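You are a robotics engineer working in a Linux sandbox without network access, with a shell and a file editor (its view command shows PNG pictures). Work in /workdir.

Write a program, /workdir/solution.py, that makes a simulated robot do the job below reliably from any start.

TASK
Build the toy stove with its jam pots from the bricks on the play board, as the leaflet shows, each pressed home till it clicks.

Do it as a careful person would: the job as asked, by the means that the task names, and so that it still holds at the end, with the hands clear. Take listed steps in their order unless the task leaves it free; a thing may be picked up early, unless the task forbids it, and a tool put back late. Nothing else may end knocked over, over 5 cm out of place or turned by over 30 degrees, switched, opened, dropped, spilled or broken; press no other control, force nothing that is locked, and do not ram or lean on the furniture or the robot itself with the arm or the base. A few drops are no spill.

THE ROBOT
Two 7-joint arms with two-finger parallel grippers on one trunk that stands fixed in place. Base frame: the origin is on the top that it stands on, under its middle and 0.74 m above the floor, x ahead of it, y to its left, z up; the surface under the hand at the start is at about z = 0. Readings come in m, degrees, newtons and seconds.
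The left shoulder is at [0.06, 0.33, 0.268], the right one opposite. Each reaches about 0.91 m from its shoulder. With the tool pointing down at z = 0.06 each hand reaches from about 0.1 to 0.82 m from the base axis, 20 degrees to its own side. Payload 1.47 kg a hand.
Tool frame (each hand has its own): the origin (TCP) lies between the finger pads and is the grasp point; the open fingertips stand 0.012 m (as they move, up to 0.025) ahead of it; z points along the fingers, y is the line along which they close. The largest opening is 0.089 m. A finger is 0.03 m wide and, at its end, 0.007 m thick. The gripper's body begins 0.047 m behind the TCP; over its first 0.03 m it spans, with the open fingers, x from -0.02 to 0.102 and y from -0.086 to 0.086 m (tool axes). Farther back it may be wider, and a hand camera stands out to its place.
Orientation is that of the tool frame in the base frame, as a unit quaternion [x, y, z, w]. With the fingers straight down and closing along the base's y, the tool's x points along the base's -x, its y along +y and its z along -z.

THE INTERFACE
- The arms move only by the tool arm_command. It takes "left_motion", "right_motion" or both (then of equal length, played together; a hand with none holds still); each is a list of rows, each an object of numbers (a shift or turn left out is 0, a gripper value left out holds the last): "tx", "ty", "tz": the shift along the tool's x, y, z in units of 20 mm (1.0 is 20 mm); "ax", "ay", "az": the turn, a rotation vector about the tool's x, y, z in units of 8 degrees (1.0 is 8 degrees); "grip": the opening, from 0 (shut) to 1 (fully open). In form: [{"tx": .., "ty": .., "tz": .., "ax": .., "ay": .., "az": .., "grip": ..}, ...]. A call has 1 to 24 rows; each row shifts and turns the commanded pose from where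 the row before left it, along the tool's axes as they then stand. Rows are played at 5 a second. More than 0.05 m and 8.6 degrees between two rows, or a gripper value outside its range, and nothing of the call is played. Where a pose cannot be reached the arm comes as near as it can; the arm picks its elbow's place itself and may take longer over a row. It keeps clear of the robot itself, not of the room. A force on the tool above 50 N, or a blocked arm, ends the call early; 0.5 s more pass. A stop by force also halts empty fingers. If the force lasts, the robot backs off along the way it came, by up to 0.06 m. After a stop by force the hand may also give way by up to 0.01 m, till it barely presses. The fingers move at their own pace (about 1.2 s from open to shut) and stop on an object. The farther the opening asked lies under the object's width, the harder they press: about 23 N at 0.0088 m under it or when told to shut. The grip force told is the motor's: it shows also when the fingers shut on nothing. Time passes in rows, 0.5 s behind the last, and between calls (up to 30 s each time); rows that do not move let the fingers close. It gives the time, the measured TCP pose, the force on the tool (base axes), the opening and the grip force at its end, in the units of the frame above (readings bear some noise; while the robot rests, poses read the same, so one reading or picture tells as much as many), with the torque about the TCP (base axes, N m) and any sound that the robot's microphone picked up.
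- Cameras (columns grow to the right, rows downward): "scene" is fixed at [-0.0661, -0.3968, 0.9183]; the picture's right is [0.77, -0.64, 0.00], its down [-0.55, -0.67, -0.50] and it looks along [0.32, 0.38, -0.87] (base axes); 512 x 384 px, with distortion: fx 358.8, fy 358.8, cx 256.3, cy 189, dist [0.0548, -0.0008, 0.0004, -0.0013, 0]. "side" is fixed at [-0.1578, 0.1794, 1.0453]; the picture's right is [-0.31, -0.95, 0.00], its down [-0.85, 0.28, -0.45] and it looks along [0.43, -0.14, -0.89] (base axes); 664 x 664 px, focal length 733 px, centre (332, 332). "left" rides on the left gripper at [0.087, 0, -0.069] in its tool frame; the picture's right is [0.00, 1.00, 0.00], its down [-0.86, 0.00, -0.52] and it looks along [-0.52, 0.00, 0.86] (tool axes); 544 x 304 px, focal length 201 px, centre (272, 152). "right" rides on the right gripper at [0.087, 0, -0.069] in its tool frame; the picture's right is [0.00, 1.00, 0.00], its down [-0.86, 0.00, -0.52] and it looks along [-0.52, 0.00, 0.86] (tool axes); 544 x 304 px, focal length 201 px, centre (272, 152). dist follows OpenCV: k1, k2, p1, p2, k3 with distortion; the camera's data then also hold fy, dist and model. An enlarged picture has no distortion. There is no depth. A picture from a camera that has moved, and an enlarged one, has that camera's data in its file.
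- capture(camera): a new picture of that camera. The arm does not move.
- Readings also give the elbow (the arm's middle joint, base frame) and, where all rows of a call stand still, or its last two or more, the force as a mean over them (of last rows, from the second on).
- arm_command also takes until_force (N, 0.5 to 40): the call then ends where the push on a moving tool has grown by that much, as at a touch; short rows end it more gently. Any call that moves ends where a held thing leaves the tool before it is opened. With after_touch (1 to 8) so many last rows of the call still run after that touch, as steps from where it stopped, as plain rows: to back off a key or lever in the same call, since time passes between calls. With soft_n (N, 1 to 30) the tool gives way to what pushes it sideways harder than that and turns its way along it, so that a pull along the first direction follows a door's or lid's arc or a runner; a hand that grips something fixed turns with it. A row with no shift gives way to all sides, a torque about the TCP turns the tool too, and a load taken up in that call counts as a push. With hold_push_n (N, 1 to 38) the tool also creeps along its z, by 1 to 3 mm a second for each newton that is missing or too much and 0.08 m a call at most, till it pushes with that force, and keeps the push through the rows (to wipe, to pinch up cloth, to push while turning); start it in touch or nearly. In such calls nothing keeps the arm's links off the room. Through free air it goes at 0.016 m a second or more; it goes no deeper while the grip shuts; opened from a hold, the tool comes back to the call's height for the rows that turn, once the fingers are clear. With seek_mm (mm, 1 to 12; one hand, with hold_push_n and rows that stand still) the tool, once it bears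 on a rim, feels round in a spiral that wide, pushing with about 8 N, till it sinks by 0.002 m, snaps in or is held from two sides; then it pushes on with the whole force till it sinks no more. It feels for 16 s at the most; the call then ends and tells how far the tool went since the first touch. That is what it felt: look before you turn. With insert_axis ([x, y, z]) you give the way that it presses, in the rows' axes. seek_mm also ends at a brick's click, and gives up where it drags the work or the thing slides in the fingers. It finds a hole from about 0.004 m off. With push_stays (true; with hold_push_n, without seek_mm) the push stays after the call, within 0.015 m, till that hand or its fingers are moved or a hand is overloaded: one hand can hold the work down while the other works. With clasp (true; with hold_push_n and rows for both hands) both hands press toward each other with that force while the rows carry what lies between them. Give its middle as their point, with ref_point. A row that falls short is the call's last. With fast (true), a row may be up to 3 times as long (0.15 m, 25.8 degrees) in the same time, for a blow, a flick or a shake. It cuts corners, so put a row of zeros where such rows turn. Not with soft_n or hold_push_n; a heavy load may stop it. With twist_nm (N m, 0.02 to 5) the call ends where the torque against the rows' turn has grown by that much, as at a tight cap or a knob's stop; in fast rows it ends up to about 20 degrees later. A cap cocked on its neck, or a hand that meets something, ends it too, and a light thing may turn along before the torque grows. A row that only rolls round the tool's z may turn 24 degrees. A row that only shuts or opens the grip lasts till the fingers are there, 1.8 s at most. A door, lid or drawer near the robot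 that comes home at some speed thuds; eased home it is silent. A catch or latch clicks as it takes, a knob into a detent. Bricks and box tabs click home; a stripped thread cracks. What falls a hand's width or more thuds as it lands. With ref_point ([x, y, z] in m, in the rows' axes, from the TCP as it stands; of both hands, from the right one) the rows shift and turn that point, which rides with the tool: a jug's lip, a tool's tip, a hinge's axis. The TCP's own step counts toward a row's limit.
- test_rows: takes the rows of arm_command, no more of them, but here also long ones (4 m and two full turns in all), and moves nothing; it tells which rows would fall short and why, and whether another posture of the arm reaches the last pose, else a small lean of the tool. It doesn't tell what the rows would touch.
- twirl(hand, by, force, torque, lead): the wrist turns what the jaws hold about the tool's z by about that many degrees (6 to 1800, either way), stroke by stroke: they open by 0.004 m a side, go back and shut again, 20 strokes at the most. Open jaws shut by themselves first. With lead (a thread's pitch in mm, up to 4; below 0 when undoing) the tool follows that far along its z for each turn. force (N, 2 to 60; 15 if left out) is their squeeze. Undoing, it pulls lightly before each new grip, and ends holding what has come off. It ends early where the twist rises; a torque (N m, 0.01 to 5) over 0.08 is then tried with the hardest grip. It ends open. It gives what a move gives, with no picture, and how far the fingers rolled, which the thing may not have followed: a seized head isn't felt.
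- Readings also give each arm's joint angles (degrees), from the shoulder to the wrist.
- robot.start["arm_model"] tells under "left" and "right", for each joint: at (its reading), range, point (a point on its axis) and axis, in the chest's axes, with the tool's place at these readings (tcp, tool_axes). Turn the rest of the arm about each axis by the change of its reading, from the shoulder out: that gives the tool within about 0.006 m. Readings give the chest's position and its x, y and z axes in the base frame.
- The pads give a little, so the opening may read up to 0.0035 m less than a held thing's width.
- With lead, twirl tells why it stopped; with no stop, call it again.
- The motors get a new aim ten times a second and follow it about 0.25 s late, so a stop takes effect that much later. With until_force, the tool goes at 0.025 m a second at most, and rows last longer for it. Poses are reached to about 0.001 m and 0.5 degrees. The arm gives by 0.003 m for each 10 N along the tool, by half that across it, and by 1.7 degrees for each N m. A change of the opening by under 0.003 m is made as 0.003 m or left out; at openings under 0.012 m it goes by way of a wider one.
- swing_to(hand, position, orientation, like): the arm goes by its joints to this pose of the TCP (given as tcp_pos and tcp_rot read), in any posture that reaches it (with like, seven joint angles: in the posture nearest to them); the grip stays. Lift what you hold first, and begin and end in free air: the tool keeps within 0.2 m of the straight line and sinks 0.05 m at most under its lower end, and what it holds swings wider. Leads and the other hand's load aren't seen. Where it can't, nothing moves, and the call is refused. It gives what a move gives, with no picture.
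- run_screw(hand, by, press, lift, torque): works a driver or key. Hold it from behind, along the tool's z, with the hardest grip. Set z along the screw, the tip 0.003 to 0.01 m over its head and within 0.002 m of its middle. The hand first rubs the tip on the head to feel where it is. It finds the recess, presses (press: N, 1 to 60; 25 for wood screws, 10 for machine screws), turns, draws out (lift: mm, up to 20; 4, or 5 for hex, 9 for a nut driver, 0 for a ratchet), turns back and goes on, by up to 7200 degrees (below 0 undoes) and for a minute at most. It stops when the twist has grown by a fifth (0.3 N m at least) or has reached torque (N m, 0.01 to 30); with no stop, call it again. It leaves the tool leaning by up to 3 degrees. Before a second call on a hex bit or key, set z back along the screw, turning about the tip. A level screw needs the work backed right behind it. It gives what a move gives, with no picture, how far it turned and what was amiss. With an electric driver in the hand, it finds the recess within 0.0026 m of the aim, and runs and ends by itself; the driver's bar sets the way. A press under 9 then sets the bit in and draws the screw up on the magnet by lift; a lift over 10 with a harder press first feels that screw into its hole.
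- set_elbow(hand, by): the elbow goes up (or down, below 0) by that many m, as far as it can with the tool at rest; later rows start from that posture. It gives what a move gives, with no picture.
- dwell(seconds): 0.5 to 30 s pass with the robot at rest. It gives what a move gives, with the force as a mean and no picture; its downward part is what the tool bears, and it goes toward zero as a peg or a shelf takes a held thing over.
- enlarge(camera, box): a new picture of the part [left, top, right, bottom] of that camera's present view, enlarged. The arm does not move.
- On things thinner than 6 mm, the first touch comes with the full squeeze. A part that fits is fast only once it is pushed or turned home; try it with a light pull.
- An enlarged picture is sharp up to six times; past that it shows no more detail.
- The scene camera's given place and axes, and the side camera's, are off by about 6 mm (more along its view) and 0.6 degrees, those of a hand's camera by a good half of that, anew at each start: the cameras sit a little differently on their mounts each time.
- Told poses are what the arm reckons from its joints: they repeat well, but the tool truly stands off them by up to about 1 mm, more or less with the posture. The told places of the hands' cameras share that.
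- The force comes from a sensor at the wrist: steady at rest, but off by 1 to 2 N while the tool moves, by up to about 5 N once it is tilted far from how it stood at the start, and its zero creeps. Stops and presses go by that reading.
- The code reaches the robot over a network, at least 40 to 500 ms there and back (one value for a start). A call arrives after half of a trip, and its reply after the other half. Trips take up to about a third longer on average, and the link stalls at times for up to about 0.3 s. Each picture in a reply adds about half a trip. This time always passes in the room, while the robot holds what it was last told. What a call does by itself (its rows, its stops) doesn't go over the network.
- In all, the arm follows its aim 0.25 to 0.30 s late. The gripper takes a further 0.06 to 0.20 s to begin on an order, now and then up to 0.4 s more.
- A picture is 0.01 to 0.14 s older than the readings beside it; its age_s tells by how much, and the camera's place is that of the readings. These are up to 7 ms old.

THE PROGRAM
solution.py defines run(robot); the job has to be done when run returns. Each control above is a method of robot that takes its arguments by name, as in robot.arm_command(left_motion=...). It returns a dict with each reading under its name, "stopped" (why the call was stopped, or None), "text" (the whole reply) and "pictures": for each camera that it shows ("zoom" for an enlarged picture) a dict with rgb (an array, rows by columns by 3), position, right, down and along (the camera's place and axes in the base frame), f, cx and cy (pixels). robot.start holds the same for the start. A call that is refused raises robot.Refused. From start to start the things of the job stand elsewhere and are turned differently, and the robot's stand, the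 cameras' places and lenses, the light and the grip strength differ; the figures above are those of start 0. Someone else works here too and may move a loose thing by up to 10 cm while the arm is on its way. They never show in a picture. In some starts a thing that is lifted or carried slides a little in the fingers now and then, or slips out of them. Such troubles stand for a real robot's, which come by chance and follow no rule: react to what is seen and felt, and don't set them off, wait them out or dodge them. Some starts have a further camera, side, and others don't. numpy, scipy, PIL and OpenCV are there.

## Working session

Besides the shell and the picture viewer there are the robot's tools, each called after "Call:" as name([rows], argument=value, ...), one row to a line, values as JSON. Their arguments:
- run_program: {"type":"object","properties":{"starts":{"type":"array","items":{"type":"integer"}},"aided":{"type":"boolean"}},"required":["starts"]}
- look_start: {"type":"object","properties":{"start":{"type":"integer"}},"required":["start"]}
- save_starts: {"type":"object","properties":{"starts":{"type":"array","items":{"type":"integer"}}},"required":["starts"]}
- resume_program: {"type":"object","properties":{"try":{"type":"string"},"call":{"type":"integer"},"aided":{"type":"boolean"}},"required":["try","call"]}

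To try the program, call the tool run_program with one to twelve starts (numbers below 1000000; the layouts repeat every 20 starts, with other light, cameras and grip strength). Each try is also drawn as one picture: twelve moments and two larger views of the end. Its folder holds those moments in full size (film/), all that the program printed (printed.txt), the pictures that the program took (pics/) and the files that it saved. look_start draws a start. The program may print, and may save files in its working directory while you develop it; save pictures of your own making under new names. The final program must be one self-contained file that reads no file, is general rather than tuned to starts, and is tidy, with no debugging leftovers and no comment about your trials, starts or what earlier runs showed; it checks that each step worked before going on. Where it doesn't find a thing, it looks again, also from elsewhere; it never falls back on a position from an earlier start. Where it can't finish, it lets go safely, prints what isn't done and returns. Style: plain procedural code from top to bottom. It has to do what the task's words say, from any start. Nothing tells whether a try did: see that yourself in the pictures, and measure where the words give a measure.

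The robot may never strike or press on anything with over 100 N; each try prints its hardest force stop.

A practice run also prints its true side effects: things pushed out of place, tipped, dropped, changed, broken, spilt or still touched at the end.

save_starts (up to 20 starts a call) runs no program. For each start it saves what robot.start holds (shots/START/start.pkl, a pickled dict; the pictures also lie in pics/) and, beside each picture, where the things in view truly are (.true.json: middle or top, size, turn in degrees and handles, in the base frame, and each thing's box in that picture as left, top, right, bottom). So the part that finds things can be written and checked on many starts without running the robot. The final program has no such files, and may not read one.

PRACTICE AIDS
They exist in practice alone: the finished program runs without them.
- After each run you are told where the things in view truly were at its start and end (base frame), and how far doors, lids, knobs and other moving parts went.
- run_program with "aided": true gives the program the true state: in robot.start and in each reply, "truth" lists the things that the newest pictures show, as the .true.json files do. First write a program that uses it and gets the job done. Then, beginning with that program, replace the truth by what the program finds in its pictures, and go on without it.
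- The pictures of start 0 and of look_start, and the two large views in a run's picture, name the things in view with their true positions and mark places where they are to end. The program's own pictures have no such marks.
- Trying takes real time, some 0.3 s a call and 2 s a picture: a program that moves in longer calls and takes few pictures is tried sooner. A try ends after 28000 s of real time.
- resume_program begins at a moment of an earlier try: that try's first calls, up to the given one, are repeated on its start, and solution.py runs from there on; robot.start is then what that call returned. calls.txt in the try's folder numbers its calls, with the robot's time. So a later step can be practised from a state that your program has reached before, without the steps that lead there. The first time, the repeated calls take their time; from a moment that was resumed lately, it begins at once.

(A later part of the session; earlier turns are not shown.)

```bash
cd /workdir && cat src/f_find.py
```

```text
# ---------------------------------------------------------------- finding the loose bricks

RANGE = 0.58
SHADES = ["black", "grey", "white"]


def alone(shape):
    return [(shape, np.eye(4))]


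def kinds_left(job):
    return [step[:2] for step in STEPS[len(job["model"]) - 1:]]


def kind_of(brick):
    return brick["colour"], brick["shape"]


def colour_of(job, view, shape, T, blockers):
    """Which of the colours that this shape is still wanted in the brick has (None if it has none of them), and how
    light its darkest parts are, which glare doesn't reach, against the ground round it, which shares its shadow."""
    size, inside, free = pixel_size(view, T[:3, 3]), silhouette(view, [body_solid(shape, T)]), silhouette(view, blockers) == 0
    mask = (cv2.erode(inside, disc(0.001 / size)) > 0) & free
    around = (cv2.dilate(inside, disc(0.02 / size)) > cv2.dilate(inside, disc(0.004 / size))) & free
    if not mask.any() or not around.any():
        return None, 0
    board, table = job["tones"][view["hand"]]
    warmth, greenness, _ = (view["tone"][mask] - (board + table) / 2).T
    light = np.percentile(view["tone"][..., 2][mask], 3) - np.median(view["tone"][..., 2][around])
    job["tone log"] = np.round([*np.percentile(warmth, (50, 80)), np.median(greenness), light], 2)  #D
    if np.percentile(warmth, 80) > 0.56:
        likely = ["yellow", "orange", "red"]
    elif np.median(greenness) > 0.15:
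        likely = []
    elif np.median(warmth) < -0.42 or np.median(greenness) < -0.15:
        likely = ["purple" if np.median(greenness) < 0.45 * np.median(warmth) else "blue"]
    else:
        likely = SHADES if light < -1.4 else SHADES[::-1]
    return next((colour for colour in likely if (colour, shape) in kinds_left(job)), None), light


def settle_shades(job, shape):
    """Once all black, grey and white bricks of a shape are found, tell them apart by comparing them."""
    wanted = sorted((colour for colour, other in kinds_left(job) if other == shape and colour in SHADES), key=SHADES.index)
    known = [brick for brick in job["loose"] if brick["shape"] == shape and brick["colour"] in SHADES]
    if len(known) == len(wanted):
        for brick, colour in zip(sorted(known, key=lambda brick: brick["light"]), wanted):
            brick["colour"] = colour


def outline_misfit(view, bare, shape, T, others):
    """The share of a brick's upper face that shows bare ground, and the share just round the brick that doesn't."""
    size, (centre, half, is_round) = pixel_size(view, T[:3, 3]), body_solid(shape, T)
    inside, free = silhouette(view, solids_of(shape, T)), cv2.dilate(silhouette(view, others), disc(0.003 / size)) == 0
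    axis = np.abs(T[2, :3]).argmax()
    lifted = pose(T[:3, axis] * np.sign(T[2, axis]) * 1.8 * half[axis]) @ centre
    upper = inside & silhouette(view, [(lifted, half, is_round)])
    within = (cv2.erode(upper, disc(0.0015 / size)) > 0) & free
    beyond = (cv2.dilate(inside, disc(0.008 / size)) > cv2.dilate(inside, disc(0.003 / size))) & free
    return (bare & within).sum() / (within.sum() + 1), (~bare & beyond).sum() / (beyond.sum() + 1)


def resting(shape, middle, floor, turn):
    """The brick in this orientation, lying on the floor with its middle over this point."""
    depth = -apply(turn, surface_points(shape) - (0, 0, SHAPES[shape][2] / 2))[:, 2].min()
    return pose((*middle[:2], floor + depth)) @ turn @ pose((0, 0, -SHAPES[shape][2] / 2))


def upright_turns(shape):
    step = 15 if SHAPES[shape][0] < 3 else 6 if SHAPES[shape][0] < 6 else 4
    return [spin("z", yaw) for yaw in range(0, symmetry(shape), step)]


def fallen_turns(shape):
    sides = [spin("x", 90)] + ([spin("y", 90)] if shape in ("2x3 brick", "1x2 brick") else [])
    step = 10 if SHAPES[shape][0] < 6 else 5
    turns = [spin("z", yaw) @ side for side in sides for yaw in range(0, 360, step)]
    return turns + [turn @ spin("x", 180) for turn in upright_turns(shape)]


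def ground_under(job, shape, T):
    """The height of a brick's lowest point, and that of the lowest ground under it and close round it."""
    points = apply(T, surface_points(shape))
    return points[:, 2].min(), cell_value(job["floor"], points + 0.5 * (points - points.mean(0))).min()


def grounded(job, view, shape, T):
    """The pose moved along the line of sight onto the table or the board, if it is about there."""
    if tilt_of(T) < 2.5:
        middle = middle_of(shape, T)
        T = level_pose(pose(middle - T[:3, 3]) @ T, middle[2] - SHAPES[shape][2] / 2)
    lowest, floor = ground_under(job, shape, T)
    change = (BOARD if lowest > BOARD / 2 else floor) - lowest
    return nearer_and_farther(view, T, [change])[0] if -0.003 <= change <= 0.005 else T


def unexplained(view, shape, T, blockers):
    """The share of the clear edges within a brick's outline that its model doesn't have."""
    size = pixel_size(view, T[:3, 3])
    inside = cv2.erode(silhouette(view, [body_solid(shape, T)]), disc(0.001 / size)) > silhouette(view, blockers)
    pixels = project(view, apply(T, visible_edges(alone(shape), T, view["T"][:3, 3], (), 0.0006)[:, :3]))
    drawn = np.zeros(inside.shape, np.uint8)
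    drawn[tuple(np.round(pixels[in_picture(view, pixels)]).astype(int).T[::-1])] = 1
    weight = view["strength"] ** 4 * inside
    return weight[cv2.dilate(drawn, disc(max(0.001 / size, 2))) == 0].sum() / (weight.sum() + 1e-9)


def buried(job, shape, T):
    """How far a brick would reach into the table (m), and the share of its body that would lie within the model."""
    centre, half, _ = body_solid(shape, T)
    points = apply(centre, 0.55 * half * np.array(list(product((-1, 0, 1), repeat=3))))
    return -apply(T, surface_points(shape))[:, 2].min(), in_boxes(points, model_solids(job)).mean()


def fitted(job, view, bare, shape, T, others):
    """A brick fitted from this pose, with its merit."""
    eye = view["T"][:3, 3]
    blockers = view["fingers"] + (model_solids(job) if share_hidden(job, shape, T, eye) > 0 else [])
    for _ in range(2):
        T, quality = refine([view], alone(shape), T, blockers, (T, (0.004, 0.004, 0.002, 0.15, 0.15, 0.15)), 0.0016)
    holes, spill = outline_misfit(view, bare, shape, T, others + view["fingers"])
    colour, light = colour_of(job, view, shape, T, view["fingers"])
    sunk, within = buried(job, shape, T)
    odd = unexplained(view, shape, T, view["fingers"])
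    merit = quality - holes - 0.6 * spill - 0.4 * odd - (colour is None)
    merit -= 50 * max(sunk - 0.003, 0) + 2 * within + max(share_hidden(job, shape, T, eye) - 0.3, 0)
    return {"colour": colour, "light": light, "shape": shape, "T": grounded(job, view, shape, T),
            "tone": job.get("tone log"), "raw": T, "odd": odd,  #D
            "quality": quality, "holes": holes, "merit": merit}


def best_fit(job, view, bare, shape, guesses, reach, others, tries=1):
    found = search(view, alone(shape), guesses, reach, view["fingers"])[:tries]
    return max((fitted(job, view, bare, shape, T, others) for _, T in found), key=lambda fit: fit["merit"])


def on_its_grid(job, view, bare, fit, others):
    """A fit, or a better one that lies a stud or more farther along: the rows of studs match there, too."""
    while 0.1 < fit["merit"] < 0.7 and not SHAPES[fit["shape"]][3]:
        shifts = [PITCH * np.eye(3)[axis] * sign for axis in (0, 1) for sign in (1, -1) if SHAPES[fit["shape"]][axis] > 1]
        other = max((fitted(job, view, bare, fit["shape"], fit["T"] @ pose(shift), others) for shift in shifts),
                    key=lambda fit: fit["merit"])
        if other["merit"] < fit["merit"] + 0.03:
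            break
        fit = other
    return fit


def solids_round(job, spot):
    """The robot's feet, the model, and the loose bricks but the one at this spot."""
    here = [brick for brick in job["loose"] if norm(middle_of(brick["shape"], brick["T"])[:2] - spot[:2]) < 0.02]
    return robot_solids(job, 0.006, 0.04) + [body_solid(shape, T) for shape, T in all_parts(job, here)]


def shapes_left(job):
    return [shape for shape in SHAPES if shape in [kind[1] for kind in kinds_left(job)]]


def turned_about(T, point, turn):
    return pose(point, turn) @ pose(-np.asarray(point)) @ T


def sides_of(shape):
    """Directions, some 14 degrees apart, from which a brick can be seen, but for those that show the same."""
    for latitude in np.radians(np.linspace(-90, 90, 13)):
        count = int(symmetry(shape) / 15 * np.cos(latitude) + 0.5) or 1
        for longitude in np.radians(np.arange(count) * symmetry(shape) / count):
            yield np.array([np.cos(longitude) * np.cos(latitude), np.sin(longitude) * np.cos(latitude), np.sin(latitude)])


def tumbled(job, view, edges, shape, spot, reach):
    """The best fit of a brick that may lie in any way near a spot. The search uses the view edges, which may be the
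    same view with all known edges left out."""
    eye, found = view["T"][:3, 3], []
    sight = (eye - spot) / norm(eye - spot)
    for side in sides_of(shape):
        T = pose(spot, Rotation.align_vectors(sight, side)[0].as_rotvec()) @ pose((0, 0, -SHAPES[shape][2] / 2))
        rows = visible_edges(alone(shape), T, eye, (), 0.0015)
        angles = np.arange(0, 2 * np.pi, min(0.0035 / half_size(shape).max(), 0.2))
        matches = [slide_search(edges, rows, turned_about(T, spot, sight * angle), reach) for angle in angles]
        found += [((score - 0.1) * np.sqrt(len(rows)), T) for score, T in sorted(matches, key=lambda match: -match[0])[:2]]
    fits, bare, others = [], bare_ground(job, view)[1], solids_round(job, spot)
    for _, T in sorted(found, key=lambda match: -match[0])[:10]:
        for size in (1, 0.5):
            T = search(edges, alone(shape), nearer_and_farther(view, T, size * np.arange(-3, 4) * 0.006), 0.003)[0][1]
            turns = np.radians(6 * size) * np.vstack([np.zeros(3), np.eye(3), -np.eye(3)])
            T = search(edges, alone(shape), [turned_about(T, middle_of(shape, T), turn) for turn in turns], 0.003)[0][1]
        fits.append(fitted(job, view, bare, shape, T, others))
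    return max(fits, key=lambda fit: fit["merit"])


def convincing(fit):
    return fit["merit"] > 0.42 and fit["quality"] > 0.5 and fit["holes"] < 0.25


def lost_shapes(job):
    return sorted({shape for _, shape in missing(job)}) if job["last seen"] is not None else []


def identify(job, view, spot, reach):
    """The brick that lies near a spot; None if no shape fits."""
    bare, floor = bare_ground(job, view)[1], float(cell_value(job["floor"], spot))
    shapes, others = shapes_left(job), solids_round(job, spot)

    def guesses(shape, turns):
        return [resting(shape, spot, floor, turn) for turn in turns]

    def leaning(fit):
        middle = middle_of(fit["shape"], fit["T"])
        level = pose(turn=turn_of(level_pose(fit["T"], 0)))
        return [resting(fit["shape"], middle, 0, pose(turn=np.radians(lean) * np.array([np.cos(way), np.sin(way), 0]))
                        @ level @ spin("z", yaw))
                for lean in (9, 18) for way in np.arange(8) * np.pi / 4 for yaw in (-6, 0, 6)]

    def ranked(fits):
        return sorted(fits, key=lambda fit: -fit["merit"])

    def upright(tries):
        return [best_fit(job, view, bare, shape, guesses(shape, upright_turns(shape)), reach, others, tries) for shape in shapes]

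    fits = ranked(upright(1))
    if fits[0]["merit"] < 0.65:
        fits = ranked(upright(3))
        fits = ranked([on_its_grid(job, view, bare, fit, others) for fit in fits[:2]] + fits[2:])
        fits = ranked(fits + [best_fit(job, view, bare, fit["shape"], leaning(fit), 0.012, others, 2) for fit in fits[:3]])
    if fits[0]["merit"] < 0.55:
        fits = ranked(fits + [best_fit(job, view, bare, shape, guesses(shape, fallen_turns(shape)), reach, others, 2)
                              for shape in shapes])
    if 0.1 < fits[0]["merit"] < 0.55:
        middle = middle_of(fits[0]["shape"], fits[0]["T"])
        fits = ranked(fits + [tumbled(job, view, view, shape, middle, 0.02) for shape in lost_shapes(job)[:2]])
    log(job, "  identify", np.round(spot * 1000), *["| %s m%.2f q%.2f h%.2f o%.2f t%.0f" % (f["shape"], f["merit"], f["quality"], f["holes"], f["odd"], tilt_of(f["T"])) for f in fits[:3]])  #D
    return fits[0] if convincing(fits[0]) else None


def remember(job, brick):
    """Enter a brick, in place of any that was thought to lie there."""
    middle = middle_of(brick["shape"], brick["T"])
    job["loose"] = [other for other in job["loose"] if norm(middle_of(other["shape"], other["T"]) - middle) > 0.014] + [brick]
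    settle_shades(job, brick["shape"])
    log(job, "  found", brick["colour"], brick["shape"], fmt(brick["T"]), "raw z %.1f" % (1000 * brick.get("raw", brick["T"])[2, 3]), "m %.2f" % brick.get("merit", 0), brick.get("tone"))  #D


def forget(job, brick):
    job["loose"] = [other for other in job["loose"] if other is not brick]


def look_again(job, hand, brick):
    """Look closely at where a brick should lie. Gives the brick that does lie there, or None."""
    shape, spot = brick["shape"], middle_of(brick["shape"], brick["T"])
    view = look(job, hand, spot, 0.045 + 2 * half_size(shape).max())
    bare, others = bare_ground(job, view)[1], solids_round(job, spot)
    seen = best_fit(job, view, bare, shape, [brick["T"] @ spin("z", yaw) for yaw in (0, -4, 4)], 0.006, others)
    seen = on_its_grid(job, view, bare, seen, others)
    forget(job, brick)
    job["last seen"] = spot
    unmoved = norm(middle_of(shape, seen["T"]) - spot) < 0.003
    if seen["merit"] < 0.55 and seen["quality"] < (0.68 if unmoved else 0.8):
        log(job, "  doubt m%.2f q%.2f" % (seen["merit"], seen["quality"]))  #D
        other = identify(job, view, spot, 0.025)
        if seen["merit"] < 0.42 or (other and other["merit"] > seen["merit"] + 0.08):
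            seen = other
    if seen:
        if seen["shape"] == shape and norm(middle_of(shape, seen["T"]) - spot) < 0.01:
            seen.update(colour=brick["colour"], light=brick.get("light", seen["light"]))
        remember(job, seen)
    return seen


def strange_edges(job, view, plate):
    """The view without the edges of the model, wherever that shows as it should, and of the known loose bricks."""
    rows = visible_edges(job["model"], plate, view["T"][:3, 3], view["fingers"], 0.0005)
    pixels, normals = project_edges(view, rows, plate)
    offsets, clear = edge_offsets(view, pixels, normals, 1.5)
    shown, size = in_picture(view, pixels), pixel_size(view, plate[:3, 3])
    cells = tuple(np.round(pixels[shown]).astype(int).T[::-1])
    drawn, borne_out = np.zeros((2, *view["size"][::-1]), np.float32)
    np.add.at(drawn, cells, 1)
    np.add.at(borne_out, cells, (clear * (np.abs(offsets) < 1.2))[shown])
    share = ndimage.gaussian_filter(borne_out, 0.003 / size) / (ndimage.gaussian_filter(drawn, 0.003 / size) + 1e-6)
    known = cv2.dilate(np.uint8((drawn > 0) & (share > 0.42)), disc(0.002 / size))
    loose = [solid for brick in job["loose"] for solid in solids_of(brick["shape"], brick["T"])]
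    known |= cv2.dilate(silhouette(view, loose + view["fingers"]), disc(0.003 / size))
    return dict(view, field=view["field"] * (known == 0)[..., None], clearness=view["clearness"] * (known == 0))


def look_over_model(job, hand):
    """Look for a lost brick on the model and close round it."""
    view = look(job, hand, np.array([*job["plate"][:2, 3], model_top(job) / 2]), 0.19)
    plate, _ = refine([view], job["model"], search(view, job["model"], [job["plate"]], 0.004, view["fingers"])[0][1],
                      view["fingers"], (job["plate"], (0.005, 0.005, 0.002, 0.02, 0.02, 0.05)))
    edges, size = strange_edges(job, view, plate), pixel_size(view, plate[:3, 3])
    near = cv2.dilate(silhouette(view, model_solids(job)), disc(0.015 / size))
    strangeness = ndimage.gaussian_filter(edges["clearness"] ** 3, 0.008 / size) * near
    points = np.vstack([apply(T, surface_points(shape)) for shape, T in built_parts(job)])
    for _ in range(2):
        pixel = np.array(np.unravel_index(strangeness.argmax(), strangeness.shape)[::-1])
        ray = [on_level(view, pixel, z) for z in np.arange(model_top(job) + 0.01, BOARD + 0.006, -0.003)]
        spot = next((point for point in ray if norm(points - point).min() < 0.008), ray[-1])
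        fits = [tumbled(job, view, edges, shape, spot, 0.025) for shape in lost_shapes(job)[:2]]
        log(job, "  on model", np.round(spot * 1000), "s %.3f" % strangeness.max(), *["| %s m%.2f q%.2f h%.2f o%.2f %s" % (f["shape"], f["merit"], f["quality"], f["holes"], f["odd"], fmt(f["T"])) for f in fits])  #D
        for fit in fits:
            if convincing(fit):
                remember(job, fit)
                return
        strangeness[norm(pixel_grid(view) - pixel) < 0.025 / size] = 0


def glance(job, hand):
    """Take a whole view, bring the map and the list of bricks up to date, and look closely at what is new."""
    wide = look(job, hand)
    bare, seen, free = map_view(job, wide)
    eye = wide["T"][:3, 3]
    for brick in job["loose"]:
        if norm(brick["T"][:2, 3] - eye[:2]) < eye[2] and in_picture(wide, project(wide, brick["T"][:3, 3]), 25) \
                and outline_misfit(wide, bare, brick["shape"], brick["T"], wide["fingers"])[0] > 0.4:
            log(job, "  gone?", kind_of(brick))  #D
            look_again(job, hand, brick)
    update_room(job)
    pixels = project(wide, np.dstack([CELLS, np.full(seen.shape, BOARD / 2)]))
    cut_off = ~in_picture(wide, pixels, 5) | (sample(cv2.dilate(silhouette(wide, wide["fingers"]), disc(9)), pixels) > 0)
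    large = cv2.dilate(cv2.morphologyEx(np.uint8(~free), cv2.MORPH_OPEN, disc(0.042 / CELL)), disc(0.01 / CELL))
    near = (norm(CELLS - eye[:2]) < 1.3 * eye[2]) & (norm(CELLS - job["centre"]) < RANGE)
    new = seen & ~free & (large == 0) & near
    job["cleared"] |= free & near
    for _ in range(30):
        known = cv2.dilate(silhouette(wide, [solid for part in all_parts(job) for solid in solids_of(*part)]), disc(3))
        new &= sample(known, pixels) == 0
        labels, count = ndimage.label(cv2.morphologyEx(np.uint8(new), cv2.MORPH_OPEN, np.ones((3, 3))))
        if not count:
            break
        patch = labels == 1 + np.bincount(labels.ravel())[1:].argmax()
        spot, brick = on_level(wide, pixels[patch].mean(0), 0.014), None
        if not (patch & cut_off).any():
            brick = identify(job, look(job, hand, spot, 0.13), spot, 0.012 + 0.3 * np.ptp(CELLS[patch], axis=0).max())
        if brick:
            remember(job, brick)
        if not brick or patch.sum() * CELL ** 2 < 0.002:
            new &= ~patch
        else:
            new &= norm(CELLS - CELLS[patch].mean(0)) > 0.008
    if lost_shapes(job) and norm(job["plate"][:2, 3] - eye[:2]) < 0.7 * eye[2] \
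            and in_picture(wide, project(wide, job["plate"][:3, 3]), 50):
        look_over_model(job, hand)
    update_room(job)
    for brick in job["loose"]:
        lowest, floor = ground_under(job, brick["shape"], brick["T"])
        brick["T"] = above(brick["T"], max(floor - lowest, 0))


def missing(job):
    """The kinds of brick that are still to be built in but whose place isn't known."""
    wanted = kinds_left(job)
    for brick in job["loose"]:
        if kind_of(brick) in wanted:
            wanted.remove(kind_of(brick))
    return wanted


def in_sight(job, hand, tool, points):
    """Which points on the table this hand's camera would see well from a pose, with the fingers open."""
    lens = dict(job["lens"][hand], T=tool @ job["mount"][hand])
    eye = lens["T"][:3, 3]
    solids = robot_solids(job, 0.015) + [body_solid(shape, T) for shape, T in built_parts(job)[1::3]]
    solids += [(T, half + 0.004, False) for T, half, _ in finger_solids(tool, OPENING)]
    seen = in_picture(lens, project(lens, points), 25) & (norm(points[:, :2] - eye[:2]) < 1.1 * eye[2])
    seen[seen] = ~hidden(points[seen], eye, solids)
    return seen


def hunt(job, found):
    """Look from one place after another until found() is true: each time from where most is in sight of the
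    ground that hasn't been seen bare yet, above all near the place where a brick was seen last."""
    if found():
        return True
    cells = CELLS[::4, ::4].reshape(-1, 2)
    cells = cells[(norm(cells - job["centre"]) < RANGE) & (cell_value(job["room"], cells) > 0.01)]
    on_model = over_plate(job, cells)
    points, views = np.column_stack([cells, np.where(on_model, model_top(job), 0.01)]), []
    for hand, x, y, yaw in product(HANDS, (0.1, 0.2, 0.3, 0.4), np.arange(-1, 5) * 0.12, range(0, 360, 45)):
        tool = downward((x, job["centre"][1] + HANDS[hand] * y, LOOKOUT), yaw)
        if effort(job, hand, tool) < 2 and gap_to_tall_things(job, tool, gripper_boxes(OPENING, OPENING)) > 0.03:
            views.append((hand, tool, in_sight(job, hand, tool, points)))
    likely = np.ones(len(cells))
    if job["last seen"] is not None:
        likely += 100 * np.exp(-(norm(cells - job["last seen"][:2]) / 0.1) ** 2)
    for _ in range(min(16, len(views))):
        open_ground = ~job["cleared"] & (cv2.dilate(np.uint8(footprints(job)), disc(3)) == 0)
        weights = likely * (cell_value(open_ground, cells) | on_model)
        worth = [weights[seen].sum() / (3 + effort(job, hand, tool) + (hand != job["busy"])) for hand, tool, seen in views]
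        hand, tool, seen = views.pop(int(np.argmax(worth)))
        likely[seen] *= 0.5
        take_turn(job, hand)
        if travel(job, hand, tool, OPENING):
            glance(job, hand)
        if found():
            return True
    return False
```

```bash
cd /workdir && cat src/e_look.py src/c_room.py
```

```text
# ---------------------------------------------------------------- looking

UNSURE_HEIGHTS = np.arange(-5, 6) * 0.003


def look(job, hand, point=None, span=None):
    """A view from a hand's camera: all of it, or enlarged to a height of span (m) round a point."""
    if point is None:
        picture = listen(job, job["robot"].capture(camera=hand))["pictures"][hand]
    else:
        lens = dict(job["lens"][hand], T=tool_pose(job, hand) @ job["mount"][hand] @ job["correction"][hand])
        half = lens["size"] / 2 * np.clip(span / pixel_size(lens, point) / lens["size"][1], 1 / 6, 1)
        middle = np.clip(project(lens, point), half, lens["size"] - half)
        box = [float(v) for v in (*(middle - half), *(middle + half))]
        picture = listen(job, job["robot"].enlarge(camera=hand, box=box))["pictures"]["zoom"]
    view = make_view(picture, job["correction"][hand])
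    view["fingers"] = finger_solids(tool_pose(job, hand), width_of(job, hand))
    view["hand"] = hand
    keep(job, view)  #D
    return view


def pixel_grid(view):
    return np.dstack(np.meshgrid(*map(np.arange, view["size"])))


def silhouette(view, solids):
    mask = np.zeros(view["size"][::-1], np.uint8)
    angles = np.arange(24) * np.pi / 12
    for T, half, is_round in solids:
        ring = np.column_stack([np.cos(angles), np.sin(angles)]) if is_round else [(1, 1), (1, -1), (-1, 1), (-1, -1)]
        points = apply(T, np.array([(x, y, z) for x, y in ring for z in (-1, 1)]) * half)
        if (apply(inverse(view["T"]), points)[:, 2] > 0.005).all():
            cv2.fillConvexPoly(mask, cv2.convexHull(np.int32(np.round(project(view, points)))), 1)
    return mask


def learn_tones(job, view):
    """The board's tone, from round the base plate, and the table's, for this camera."""
    places = on_level(view, pixel_grid(view), BOARD)
    outside = (np.abs(apply(inverse(job["plate"]), places)[..., :2]) - half_size("base plate")[:2]).max(-1)
    board = np.median(view["tone"][(outside > 0.015) & (outside < 0.07) & (places[..., 0] > job["plate"][0, 3])], 0)
    warm = (view["tone"][..., 0] > board[0] + 0.5) & (view["tone"][..., 2] > board[2] - 0.7) & (outside < 0.35)
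    job["tones"][view["hand"]] = board, np.median(view["tone"][warm], 0) if warm.any() else board + (0.7, 0.03, 0)


def bare_ground(job, view):
    """The pixels that show the board, and those that show the board or, beyond it, the table."""
    board, table = job["tones"][view["hand"]]
    warmth, greenness, light = (view["tone"] - board).transpose(2, 0, 1)
    warmth = warmth / (table[0] - board[0])
    plain = (np.abs(greenness - np.clip(warmth, 0, 1) * (table[1] - board[1])) < 0.075) & (light > -1.15)
    on_board, on_table = plain & (np.abs(warmth) < 0.2), plain & (warmth > 0.72) & (warmth < 1.4)
    on_table &= cell_value(cv2.erode(job["floor"], disc(0.02 / CELL)), on_level(view, pixel_grid(view), BOARD)) == 0
    seam = cv2.dilate(np.uint8(on_board), disc(3)) & cv2.dilate(np.uint8(on_table), disc(3))
    return on_board, cv2.medianBlur(np.uint8(on_board | on_table | (plain & (seam > 0))), 3) > 0


def search(view, parts, guesses, reach, blockers=()):
    """The poses that the guesses slide to, with their weight of evidence, the best first."""
    found = []
    for T in guesses:
        rows = visible_edges(parts, T, view["T"][:3, 3], blockers, 0.0012)
        score, T = slide_search(view, rows, T, reach)
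        found.append(((score - 0.2) * np.sqrt(len(rows)), T))
    return sorted(found, key=lambda entry: -entry[0])


def outline_error(job, view, T, blockers):
    """The share of the base plate's area by which its green disagrees with this pose, glare aside."""
    inside = silhouette(view, [body_solid("base plate", T)])
    covered = silhouette(view, [body_solid(shape, T @ seat) for shape, seat in job["model"][1:]] + list(blockers))
    near = silhouette(view, [(T, half_size("base plate") + (0.03, 0.03, 0), False)])
    margin = disc(0.004 / pixel_size(view, T[:3, 3]))
    counted = (near > 0) & (cv2.dilate(covered, margin) == 0)
    within, beyond = counted & (cv2.erode(inside, margin) > 0), counted & (cv2.dilate(inside, margin) == 0)
    if not within.any() or not beyond.any():
        return 1.0
    warmth, greenness, light = (view["tone"] - np.percentile(view["tone"][beyond], 35, axis=0)).transpose(2, 0, 1)
    pale = (greenness < 0.03) & (light < np.percentile(light[beyond], 80) + 0.05)
    return (pale[within].sum() + ((greenness > 0.2) & (warmth < 0.7))[beyond].sum()) / within.sum()


def nearer_and_farther(view, T, heights):
    """The pose moved along the line of sight by each of these heights."""
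    way = view["T"][:3, 3] - T[:3, 3]
    return [pose(way / way[2] * height) @ T for height in heights]


def fit_plate(job, view, guess, reach, turns=(0,), heights=(0,), blockers=()):
    """The pose of the base plate, with all that is built on it, near a guess; None if it isn't there.
    The studs give the grid, and the outline helps to tell which of its places is the right one."""
    model, blockers = job["model"], view["fingers"] + list(blockers)
    T = search(view, model, [guess @ spin("z", turn) for turn in turns], reach, blockers)[0][1]
    T = search(view, model, nearer_and_farther(view, T, heights), 0.006, blockers)[0][1]
    places, fits = [T], []
    if outline_error(job, view, T, blockers) > 0.03:
        quarter = -90 * np.sign(wrap(heading(T[:3, 0]) - heading(guess[:3, 0])))
        others = [T @ pose((i * PITCH, j * PITCH, 0)) @ spin("z", turn) for turn in sorted({0, quarter}, key=abs)
                  for i in (0, -1, 1, -2, 2) for j in (0, -1, 1, -2, 2)][1:]
        places += sorted(others, key=lambda place: outline_error(job, view, place, blockers))[:2]
    for T in places:
        if len(turns) > 1 or norm(T[:3, 3] - guess[:3, 3]) > 0.003:
            T = search(view, model, [T @ spin("z", turn) for turn in (-3, -1.5, 0, 1.5, 3)], 0.005, blockers)[0][1]
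        T, quality = refine([view], model, T, blockers, (T, (0.01, 0.01, 0.004, 0.02, 0.02, 0.1)))
        error, unmoved = outline_error(job, view, T, blockers), norm(T[:3, 3] - guess[:3, 3]) < 0.004
        fits.append((quality - error + 0.05 * unmoved, error < 0.15 or (unmoved and len(turns) == 1), T))
        log(job, "  plate", fmt(T), "q %.2f outline %.3f" % (quality, error))  #D
    merit, in_outline, T = max(fits, key=lambda fit: fit[0])
    return T if merit > 0.48 and in_outline else None


def spot_plate(job, hand):
    """Look for the base plate anywhere in this hand's view."""
    wide = look(job, hand)
    greenness = wide["tone"][..., 1]
    mask = np.uint8(greenness > np.median(greenness) + 0.11) & (1 - silhouette(wide, wide["fingers"]))
    labels, count = ndimage.label(cv2.dilate(cv2.morphologyEx(mask, cv2.MORPH_OPEN, disc(1)), disc(3)))
    patches = []
    for label in range(1, count + 1):
        pixels = np.argwhere((labels == label) & (mask > 0))[:, ::-1]
        middle, sides, _ = cv2.minAreaRect(np.float32(on_level(wide, pixels, BOARD + FLAT)[:, :2]))
        patches.append((abs(max(sides) - 8 * PITCH) + abs(min(sides) - 6 * PITCH), middle))
    for misfit, middle in sorted(patches)[:3]:
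        if misfit < 0.09 and norm(middle) < 0.7:
            guess = pose((*middle, BOARD)) @ spin("z", heading(job["plate"][:3, 0]))
            view = look(job, hand, guess[:3, 3] + (0, 0, 0.02), 0.2)
            T = fit_plate(job, view, guess, 0.035, range(-45, 46, 3), UNSURE_HEIGHTS, held_solids(job, hand))
            if T is not None:
                job["plate"] = level_pose(T, BOARD)
                if hand not in job["tones"]:
                    learn_tones(job, wide)
                    map_view(job, wide)
                    update_room(job)
                return True
    return False


def held_solids(job, hand):
    hold = job["held"].get(hand)
    return solids_of(hold["shape"], tool_pose(job, hand) @ hold["H"]) if hold else []


def find_plate(job, hand):
    """Bring the base plate's pose up to date. It is loose: if it has been moved, look for it from higher up."""
    view = look(job, hand, job["plate"][:3, 3] + (0, 0, 0.02), 0.16)
    T = fit_plate(job, view, job["plate"], 0.012, blockers=held_solids(job, hand))
    if T is not None:
        job["plate"] = level_pose(T, BOARD)
        return True
    for shift, roll in ((0, 180), (0.04, 100), (0.04, 260), (0.12, 180)):
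        place = pushed_out(job, hand, np.array([*job["plate"][:2, 3] + (shift, 0), LOOKOUT]))
        tool = downward(place, heading(place[:2] - job["shoulder"][hand]) + roll)
        if travel(job, hand, tool, load=job["held"].get(hand)) and spot_plate(job, hand):
            return True
    return False


def level_pose(T, z):
    return pose((*T[:2, 3], z)) @ spin("z", heading(T[:3, 0]))


def calibrate(job, hand):
    """Find how the hand's camera really sits, from views of the base plate at several turns of the wrist."""
    sightings, plate = [], job["plate"]
    bearing = heading(plate[:2, 3] - job["shoulder"][hand])
    rolls = (290, 220, 140, 70) if wrist_roll(job, hand, tool_pose(job, hand)) > 180 else (70, 140, 220, 290)
    for roll, height in zip(rolls, (0.17, 0.12, 0.12, 0.17)):
        position = (downward((*plate[:2, 3], height), bearing + roll) @ pose((-0.02, 0, 0)))[:3, 3]
        if sweep(job, hand, downward(pushed_out(job, hand, position), bearing + roll)):
            view = look(job, hand, plate[:3, 3], 0.16)
            T = fit_plate(job, view, plate, 0.015, heights=UNSURE_HEIGHTS)
            if T is not None:
                sightings.append((view["told"], inverse(view["T"]) @ T))
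    corners = half_size("base plate") * [(1, 1, 2), (1, -1, 2), (-1, 1, 2), (-1, -1, 2)]

    def errors(x):
        truth = apply(pose((x[6], x[7], 0)) @ plate @ spin("z", x[8]), corners)
        misses = [apply(told @ pose(x[:3], x[3:6]) @ seen, corners) - truth for told, seen in sightings]
        return np.concatenate([np.ravel(misses), 0.05 * x[:3], 0.03 * x[3:6]])

    if len(sightings) < 3:
        return False
    x = least_squares(errors, np.zeros(9), x_scale=[0.001] * 3 + [0.01] * 3 + [0.001, 0.001, 1]).x
    log(job, "calibration", hand, fmt(pose(x[:3], x[3:6])), "worst %.2f" % (1000 * np.abs(errors(x)[:-6]).max()))  #D
    if np.abs(errors(x)[:-6]).max() > 0.002:
        return False
    job["correction"][hand] = pose(x[:3], x[3:6])
    job["plate"] = pose((x[6], x[7], 0)) @ plate @ spin("z", x[8])
    return True


def map_view(job, view):
    """Enter what a whole view shows of the table into the map. Gives the pixels that show bare ground, the cells in
    sight and those of them that are bare."""
    eye, (on_board, bare) = view["T"][:3, 3], bare_ground(job, view)
    labels, _ = ndimage.label(bare)
    bare &= np.bincount(labels.ravel())[labels] > 600
    points = np.dstack([CELLS, np.full(CELLS.shape[:2], BOARD / 2)])
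    pixels, slant = project(view, points), norm(CELLS - eye[:2]) / eye[2]
    seen = in_picture(view, pixels, 1) & (slant < 2.2)
    seen &= sample(cv2.dilate(silhouette(view, view["fingers"]), disc(5)), pixels) == 0
    seen[seen] = ~hidden(points[seen], eye, robot_solids(job, 0.006))
    job["slant of seen"] = np.where(seen, np.minimum(job["slant of seen"], slant), job["slant of seen"])
    free = seen & (sample(np.float32(bare), pixels) > 0.5)
    job["slant of bare"] = np.where(free, np.minimum(job["slant of bare"], slant), job["slant of bare"])
    job["board"] |= seen & (slant < 1.2) & (sample(np.float32(on_board & bare), pixels) > 0.5)
    return bare, seen, free


# ---------------------------------------------------------------- the gripper and the room round it

HANDS = {"left": 1, "right": -1}
OPENING = 0.0889
FINGER = ((0.0, 0.018, 0.007), (0.018, 0.039, 0.0115), (0.039, 0.053, 0.017), (0.053, 0.08, 0.041))
FINGER_HALF = 0.015
HOUSING = (((-0.021, 0, -0.08), (0.0315, 0.05, -0.045)), ((-0.045, 0, -0.295), (0.045, 0.045, -0.077)),
           ((-0.06, 0, -0.13), (-0.035, 0.025, -0.078)), ((0.04, 0, -0.13), (0.112, 0.02, -0.074)),
           ((0.072, 0, -0.08), (0.101, 0.02, -0.062)))
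LEAFLET_LEAN = 0.3
CELL = 0.004
CORNER = np.array([-0.05, -0.9])
CELLS = CORNER + CELL * np.dstack(np.mgrid[:225, :470])


def tip_reach(width):
    """How far the fingertips stand ahead of the TCP at this opening."""
    return np.sqrt(0.055 ** 2 - (width / 2 - 0.009) ** 2) - 0.03


def gripper_boxes(closed, opened):
    """Low and high corners, in the tool's axes, of what the gripper's +y half sweeps between two openings."""
    tip = tip_reach(closed)
    fingers = [((-FINGER_HALF, closed / 2, tip - end), (FINGER_HALF, opened / 2 + thick, tip - begin))
               for begin, end, thick in FINGER]
    return np.array(fingers + list(HOUSING))


def finger_solids(tool, width):
    boxes = gripper_boxes(width, width)[:len(FINGER)]
    return [(tool @ pose((low + high) / 2 * (1, side, 1)), (high - low) / 2 + 0.0006, False)
            for low, high in boxes for side in (1, -1)]


@lru_cache
def surface_points(shape):
    """Points all over a brick, 2 to 3 mm apart."""
    points = []
    for T, half, is_round in solids_of(shape, np.eye(4)):
        lattice = np.stack(np.meshgrid(*[np.linspace(-1, 1, int(2 * h / 0.0028) + 2) for h in half]), -1).reshape(-1, 3)
        lattice = lattice[np.abs(lattice).max(1) == 1]
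        if is_round:
            lattice[:, :2] /= np.maximum(norm(lattice[:, :2]), 1)[:, None]
        points.append(apply(T, lattice * half))
    return np.vstack(points)


def built_parts(job):
    return [(shape, job["plate"] @ seat) for shape, seat in job["model"]]


def model_top(job):
    return max(T[2, 3] + SHAPES[shape][2] for shape, T in built_parts(job)) + STUD_H


def over_plate(job, places):
    return (np.abs((places - job["plate"][:2, 3]) @ job["plate"][:2, :2]) < half_size("base plate")[:2]).all(-1)


def model_solids(job):
    return [body_solid(shape, T) for shape, T in built_parts(job)]


def share_hidden(job, shape, T, eye):
    """How much of a brick the model hides from eye."""
    return hidden(apply(T, visible_edges([(shape, np.eye(4))], T, eye, (), 0.003)[:, :3]), eye, model_solids(job)).mean()


def all_parts(job, skip=()):
    return built_parts(job) + [(brick["shape"], brick["T"]) for brick in job["loose"]
                               if not any(brick is other for other in skip)]


def obstacle_points(job, near, skip=()):
    """Points on the model and on the loose bricks near a place."""
    return np.vstack([np.zeros((0, 3))] + [apply(T, surface_points(shape)) for shape, T in all_parts(job, skip)
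                                           if norm(T[:2, 3] - near[:2]) < 0.2])


def cell_value(grid, points):
    index = np.round((np.asarray(points)[..., :2] - CORNER) / CELL).astype(int)
    return grid[np.clip(index[..., 0], 0, grid.shape[0] - 1), np.clip(index[..., 1], 0, grid.shape[1] - 1)]


def gap_to_points(tool, boxes, points):
    x, y, z = tool[:3, :3].T @ (points - tool[:3, 3]).T
    y, gap = np.abs(y), 0.02
    for low, high in boxes:
        near = (z > low[2] - gap) & (z < high[2] + gap) & (y > low[1] - gap) & (y < high[1] + gap)
        local = np.column_stack([x[near], y[near], z[near]])
        gap = norm(np.maximum(np.maximum(low - local, local - high), 0)).min(initial=gap)
    return gap


def points_on(tool, boxes, layers):
    shares = np.stack(np.meshgrid((0, 0.5, 1), (0, 0.5, 1), np.linspace(0, 1, layers)), -1).reshape(-1, 3)
    points = (boxes[:, None, 0] + shares * (boxes[:, None, 1] - boxes[:, None, 0])).reshape(-1, 3)
    return apply(tool, np.vstack([points, points * (1, -1, 1)]))


def lowest_of(tool, boxes):
    return points_on(tool, boxes, 2)[:, 2].min()


def gap_to_tall_things(job, tool, boxes):
    """What stands behind the board is the leaflet, which leans back."""
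    points = points_on(tool, boxes, 5)
    points[:, 0] -= LEAFLET_LEAN * points[:, 2] * (points[:, 0] > job["centre"][0] + 0.15)
    return cell_value(job["room"], points).min()


def gap_to_floor(job, tool, boxes):
    points = points_on(tool, boxes[:1], 2)
    return (points[:, 2] - cell_value(job["floor"], points)).min()


def robot_solids(job, extra, height=0.29):
    """The arms' feet and the camera post."""
    discs = [(job["shoulder"][hand], 0.06) for hand in HANDS] + [((0, 0), 0.05), ((0.045, 0), 0.025)]
    return [(pose((*centre, height / 2 - 0.005)), np.array([radius + extra, radius + extra, height / 2 + 0.005]), True)
            for centre, radius in discs]


def disc(radius):
    size = 2 * int(round(radius)) + 1
    return cv2.getStructuringElement(cv2.MORPH_ELLIPSE, (size, size))


def footprints(job):
    """The cells under the model and under the loose bricks."""
    mask = np.zeros(CELLS.shape[:2], np.uint8)
    for shape, T in all_parts(job):
        outline = np.int32(np.round((apply(T, surface_points(shape))[:, :2] - CORNER) / CELL))[:, ::-1]
        cv2.fillConvexPoly(mask, cv2.convexHull(np.ascontiguousarray(outline)), 1)
    return mask > 0


def update_room(job):
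    """Work out the floor's height, the distance to the nearest tall thing and how far the table goes on beside each
    shoulder from all that was seen so far. Each cell is judged by the views that look down on it most steeply.
    Things at the sides may have a rim that overhangs."""
    labels, count = ndimage.label(cv2.morphologyEx(np.uint8(job["board"]), cv2.MORPH_OPEN, disc(2)))
    board = np.zeros(labels.shape, np.uint8)
    if count:
        largest = labels == 1 + np.bincount(labels.ravel())[1:].argmax()
        cv2.fillConvexPoly(board, cv2.convexHull(cv2.findNonZero(np.uint8(largest))), 1)
    job["floor"] = BOARD * cv2.dilate(board, disc(1))
    covered = np.uint8((job["slant of bare"] > job["slant of seen"] + 0.25) & ~footprints(job) & (board == 0))
    core = cv2.morphologyEx(covered, cv2.MORPH_OPEN, disc(0.034 / CELL))
    tall = (cv2.dilate(core, disc(0.016 / CELL)) & cv2.morphologyEx(covered, cv2.MORPH_OPEN, disc(0.01 / CELL))) > 0
    tall = cv2.dilate(np.uint8(tall), np.ones((1, 9), np.uint8)) > 0
    tall |= (cv2.dilate(np.uint8(tall), np.ones((5, 1), np.uint8)) > 0) & (CELLS[..., 0] < job["centre"][0] + 0.15)
    for T, half, _ in robot_solids(job, 0):
        tall |= norm(CELLS - T[:2, 3]) < half[0]
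    job["room"] = ndimage.distance_transform_edt(~tall) * CELL
    table = CELLS[0, (job["slant of bare"] < np.inf).sum(0) > 30, 1]
    job["side room"] = {hand: (side * (table - job["shoulder"][hand][1])).max(initial=0.2) for hand, side in HANDS.items()}
```

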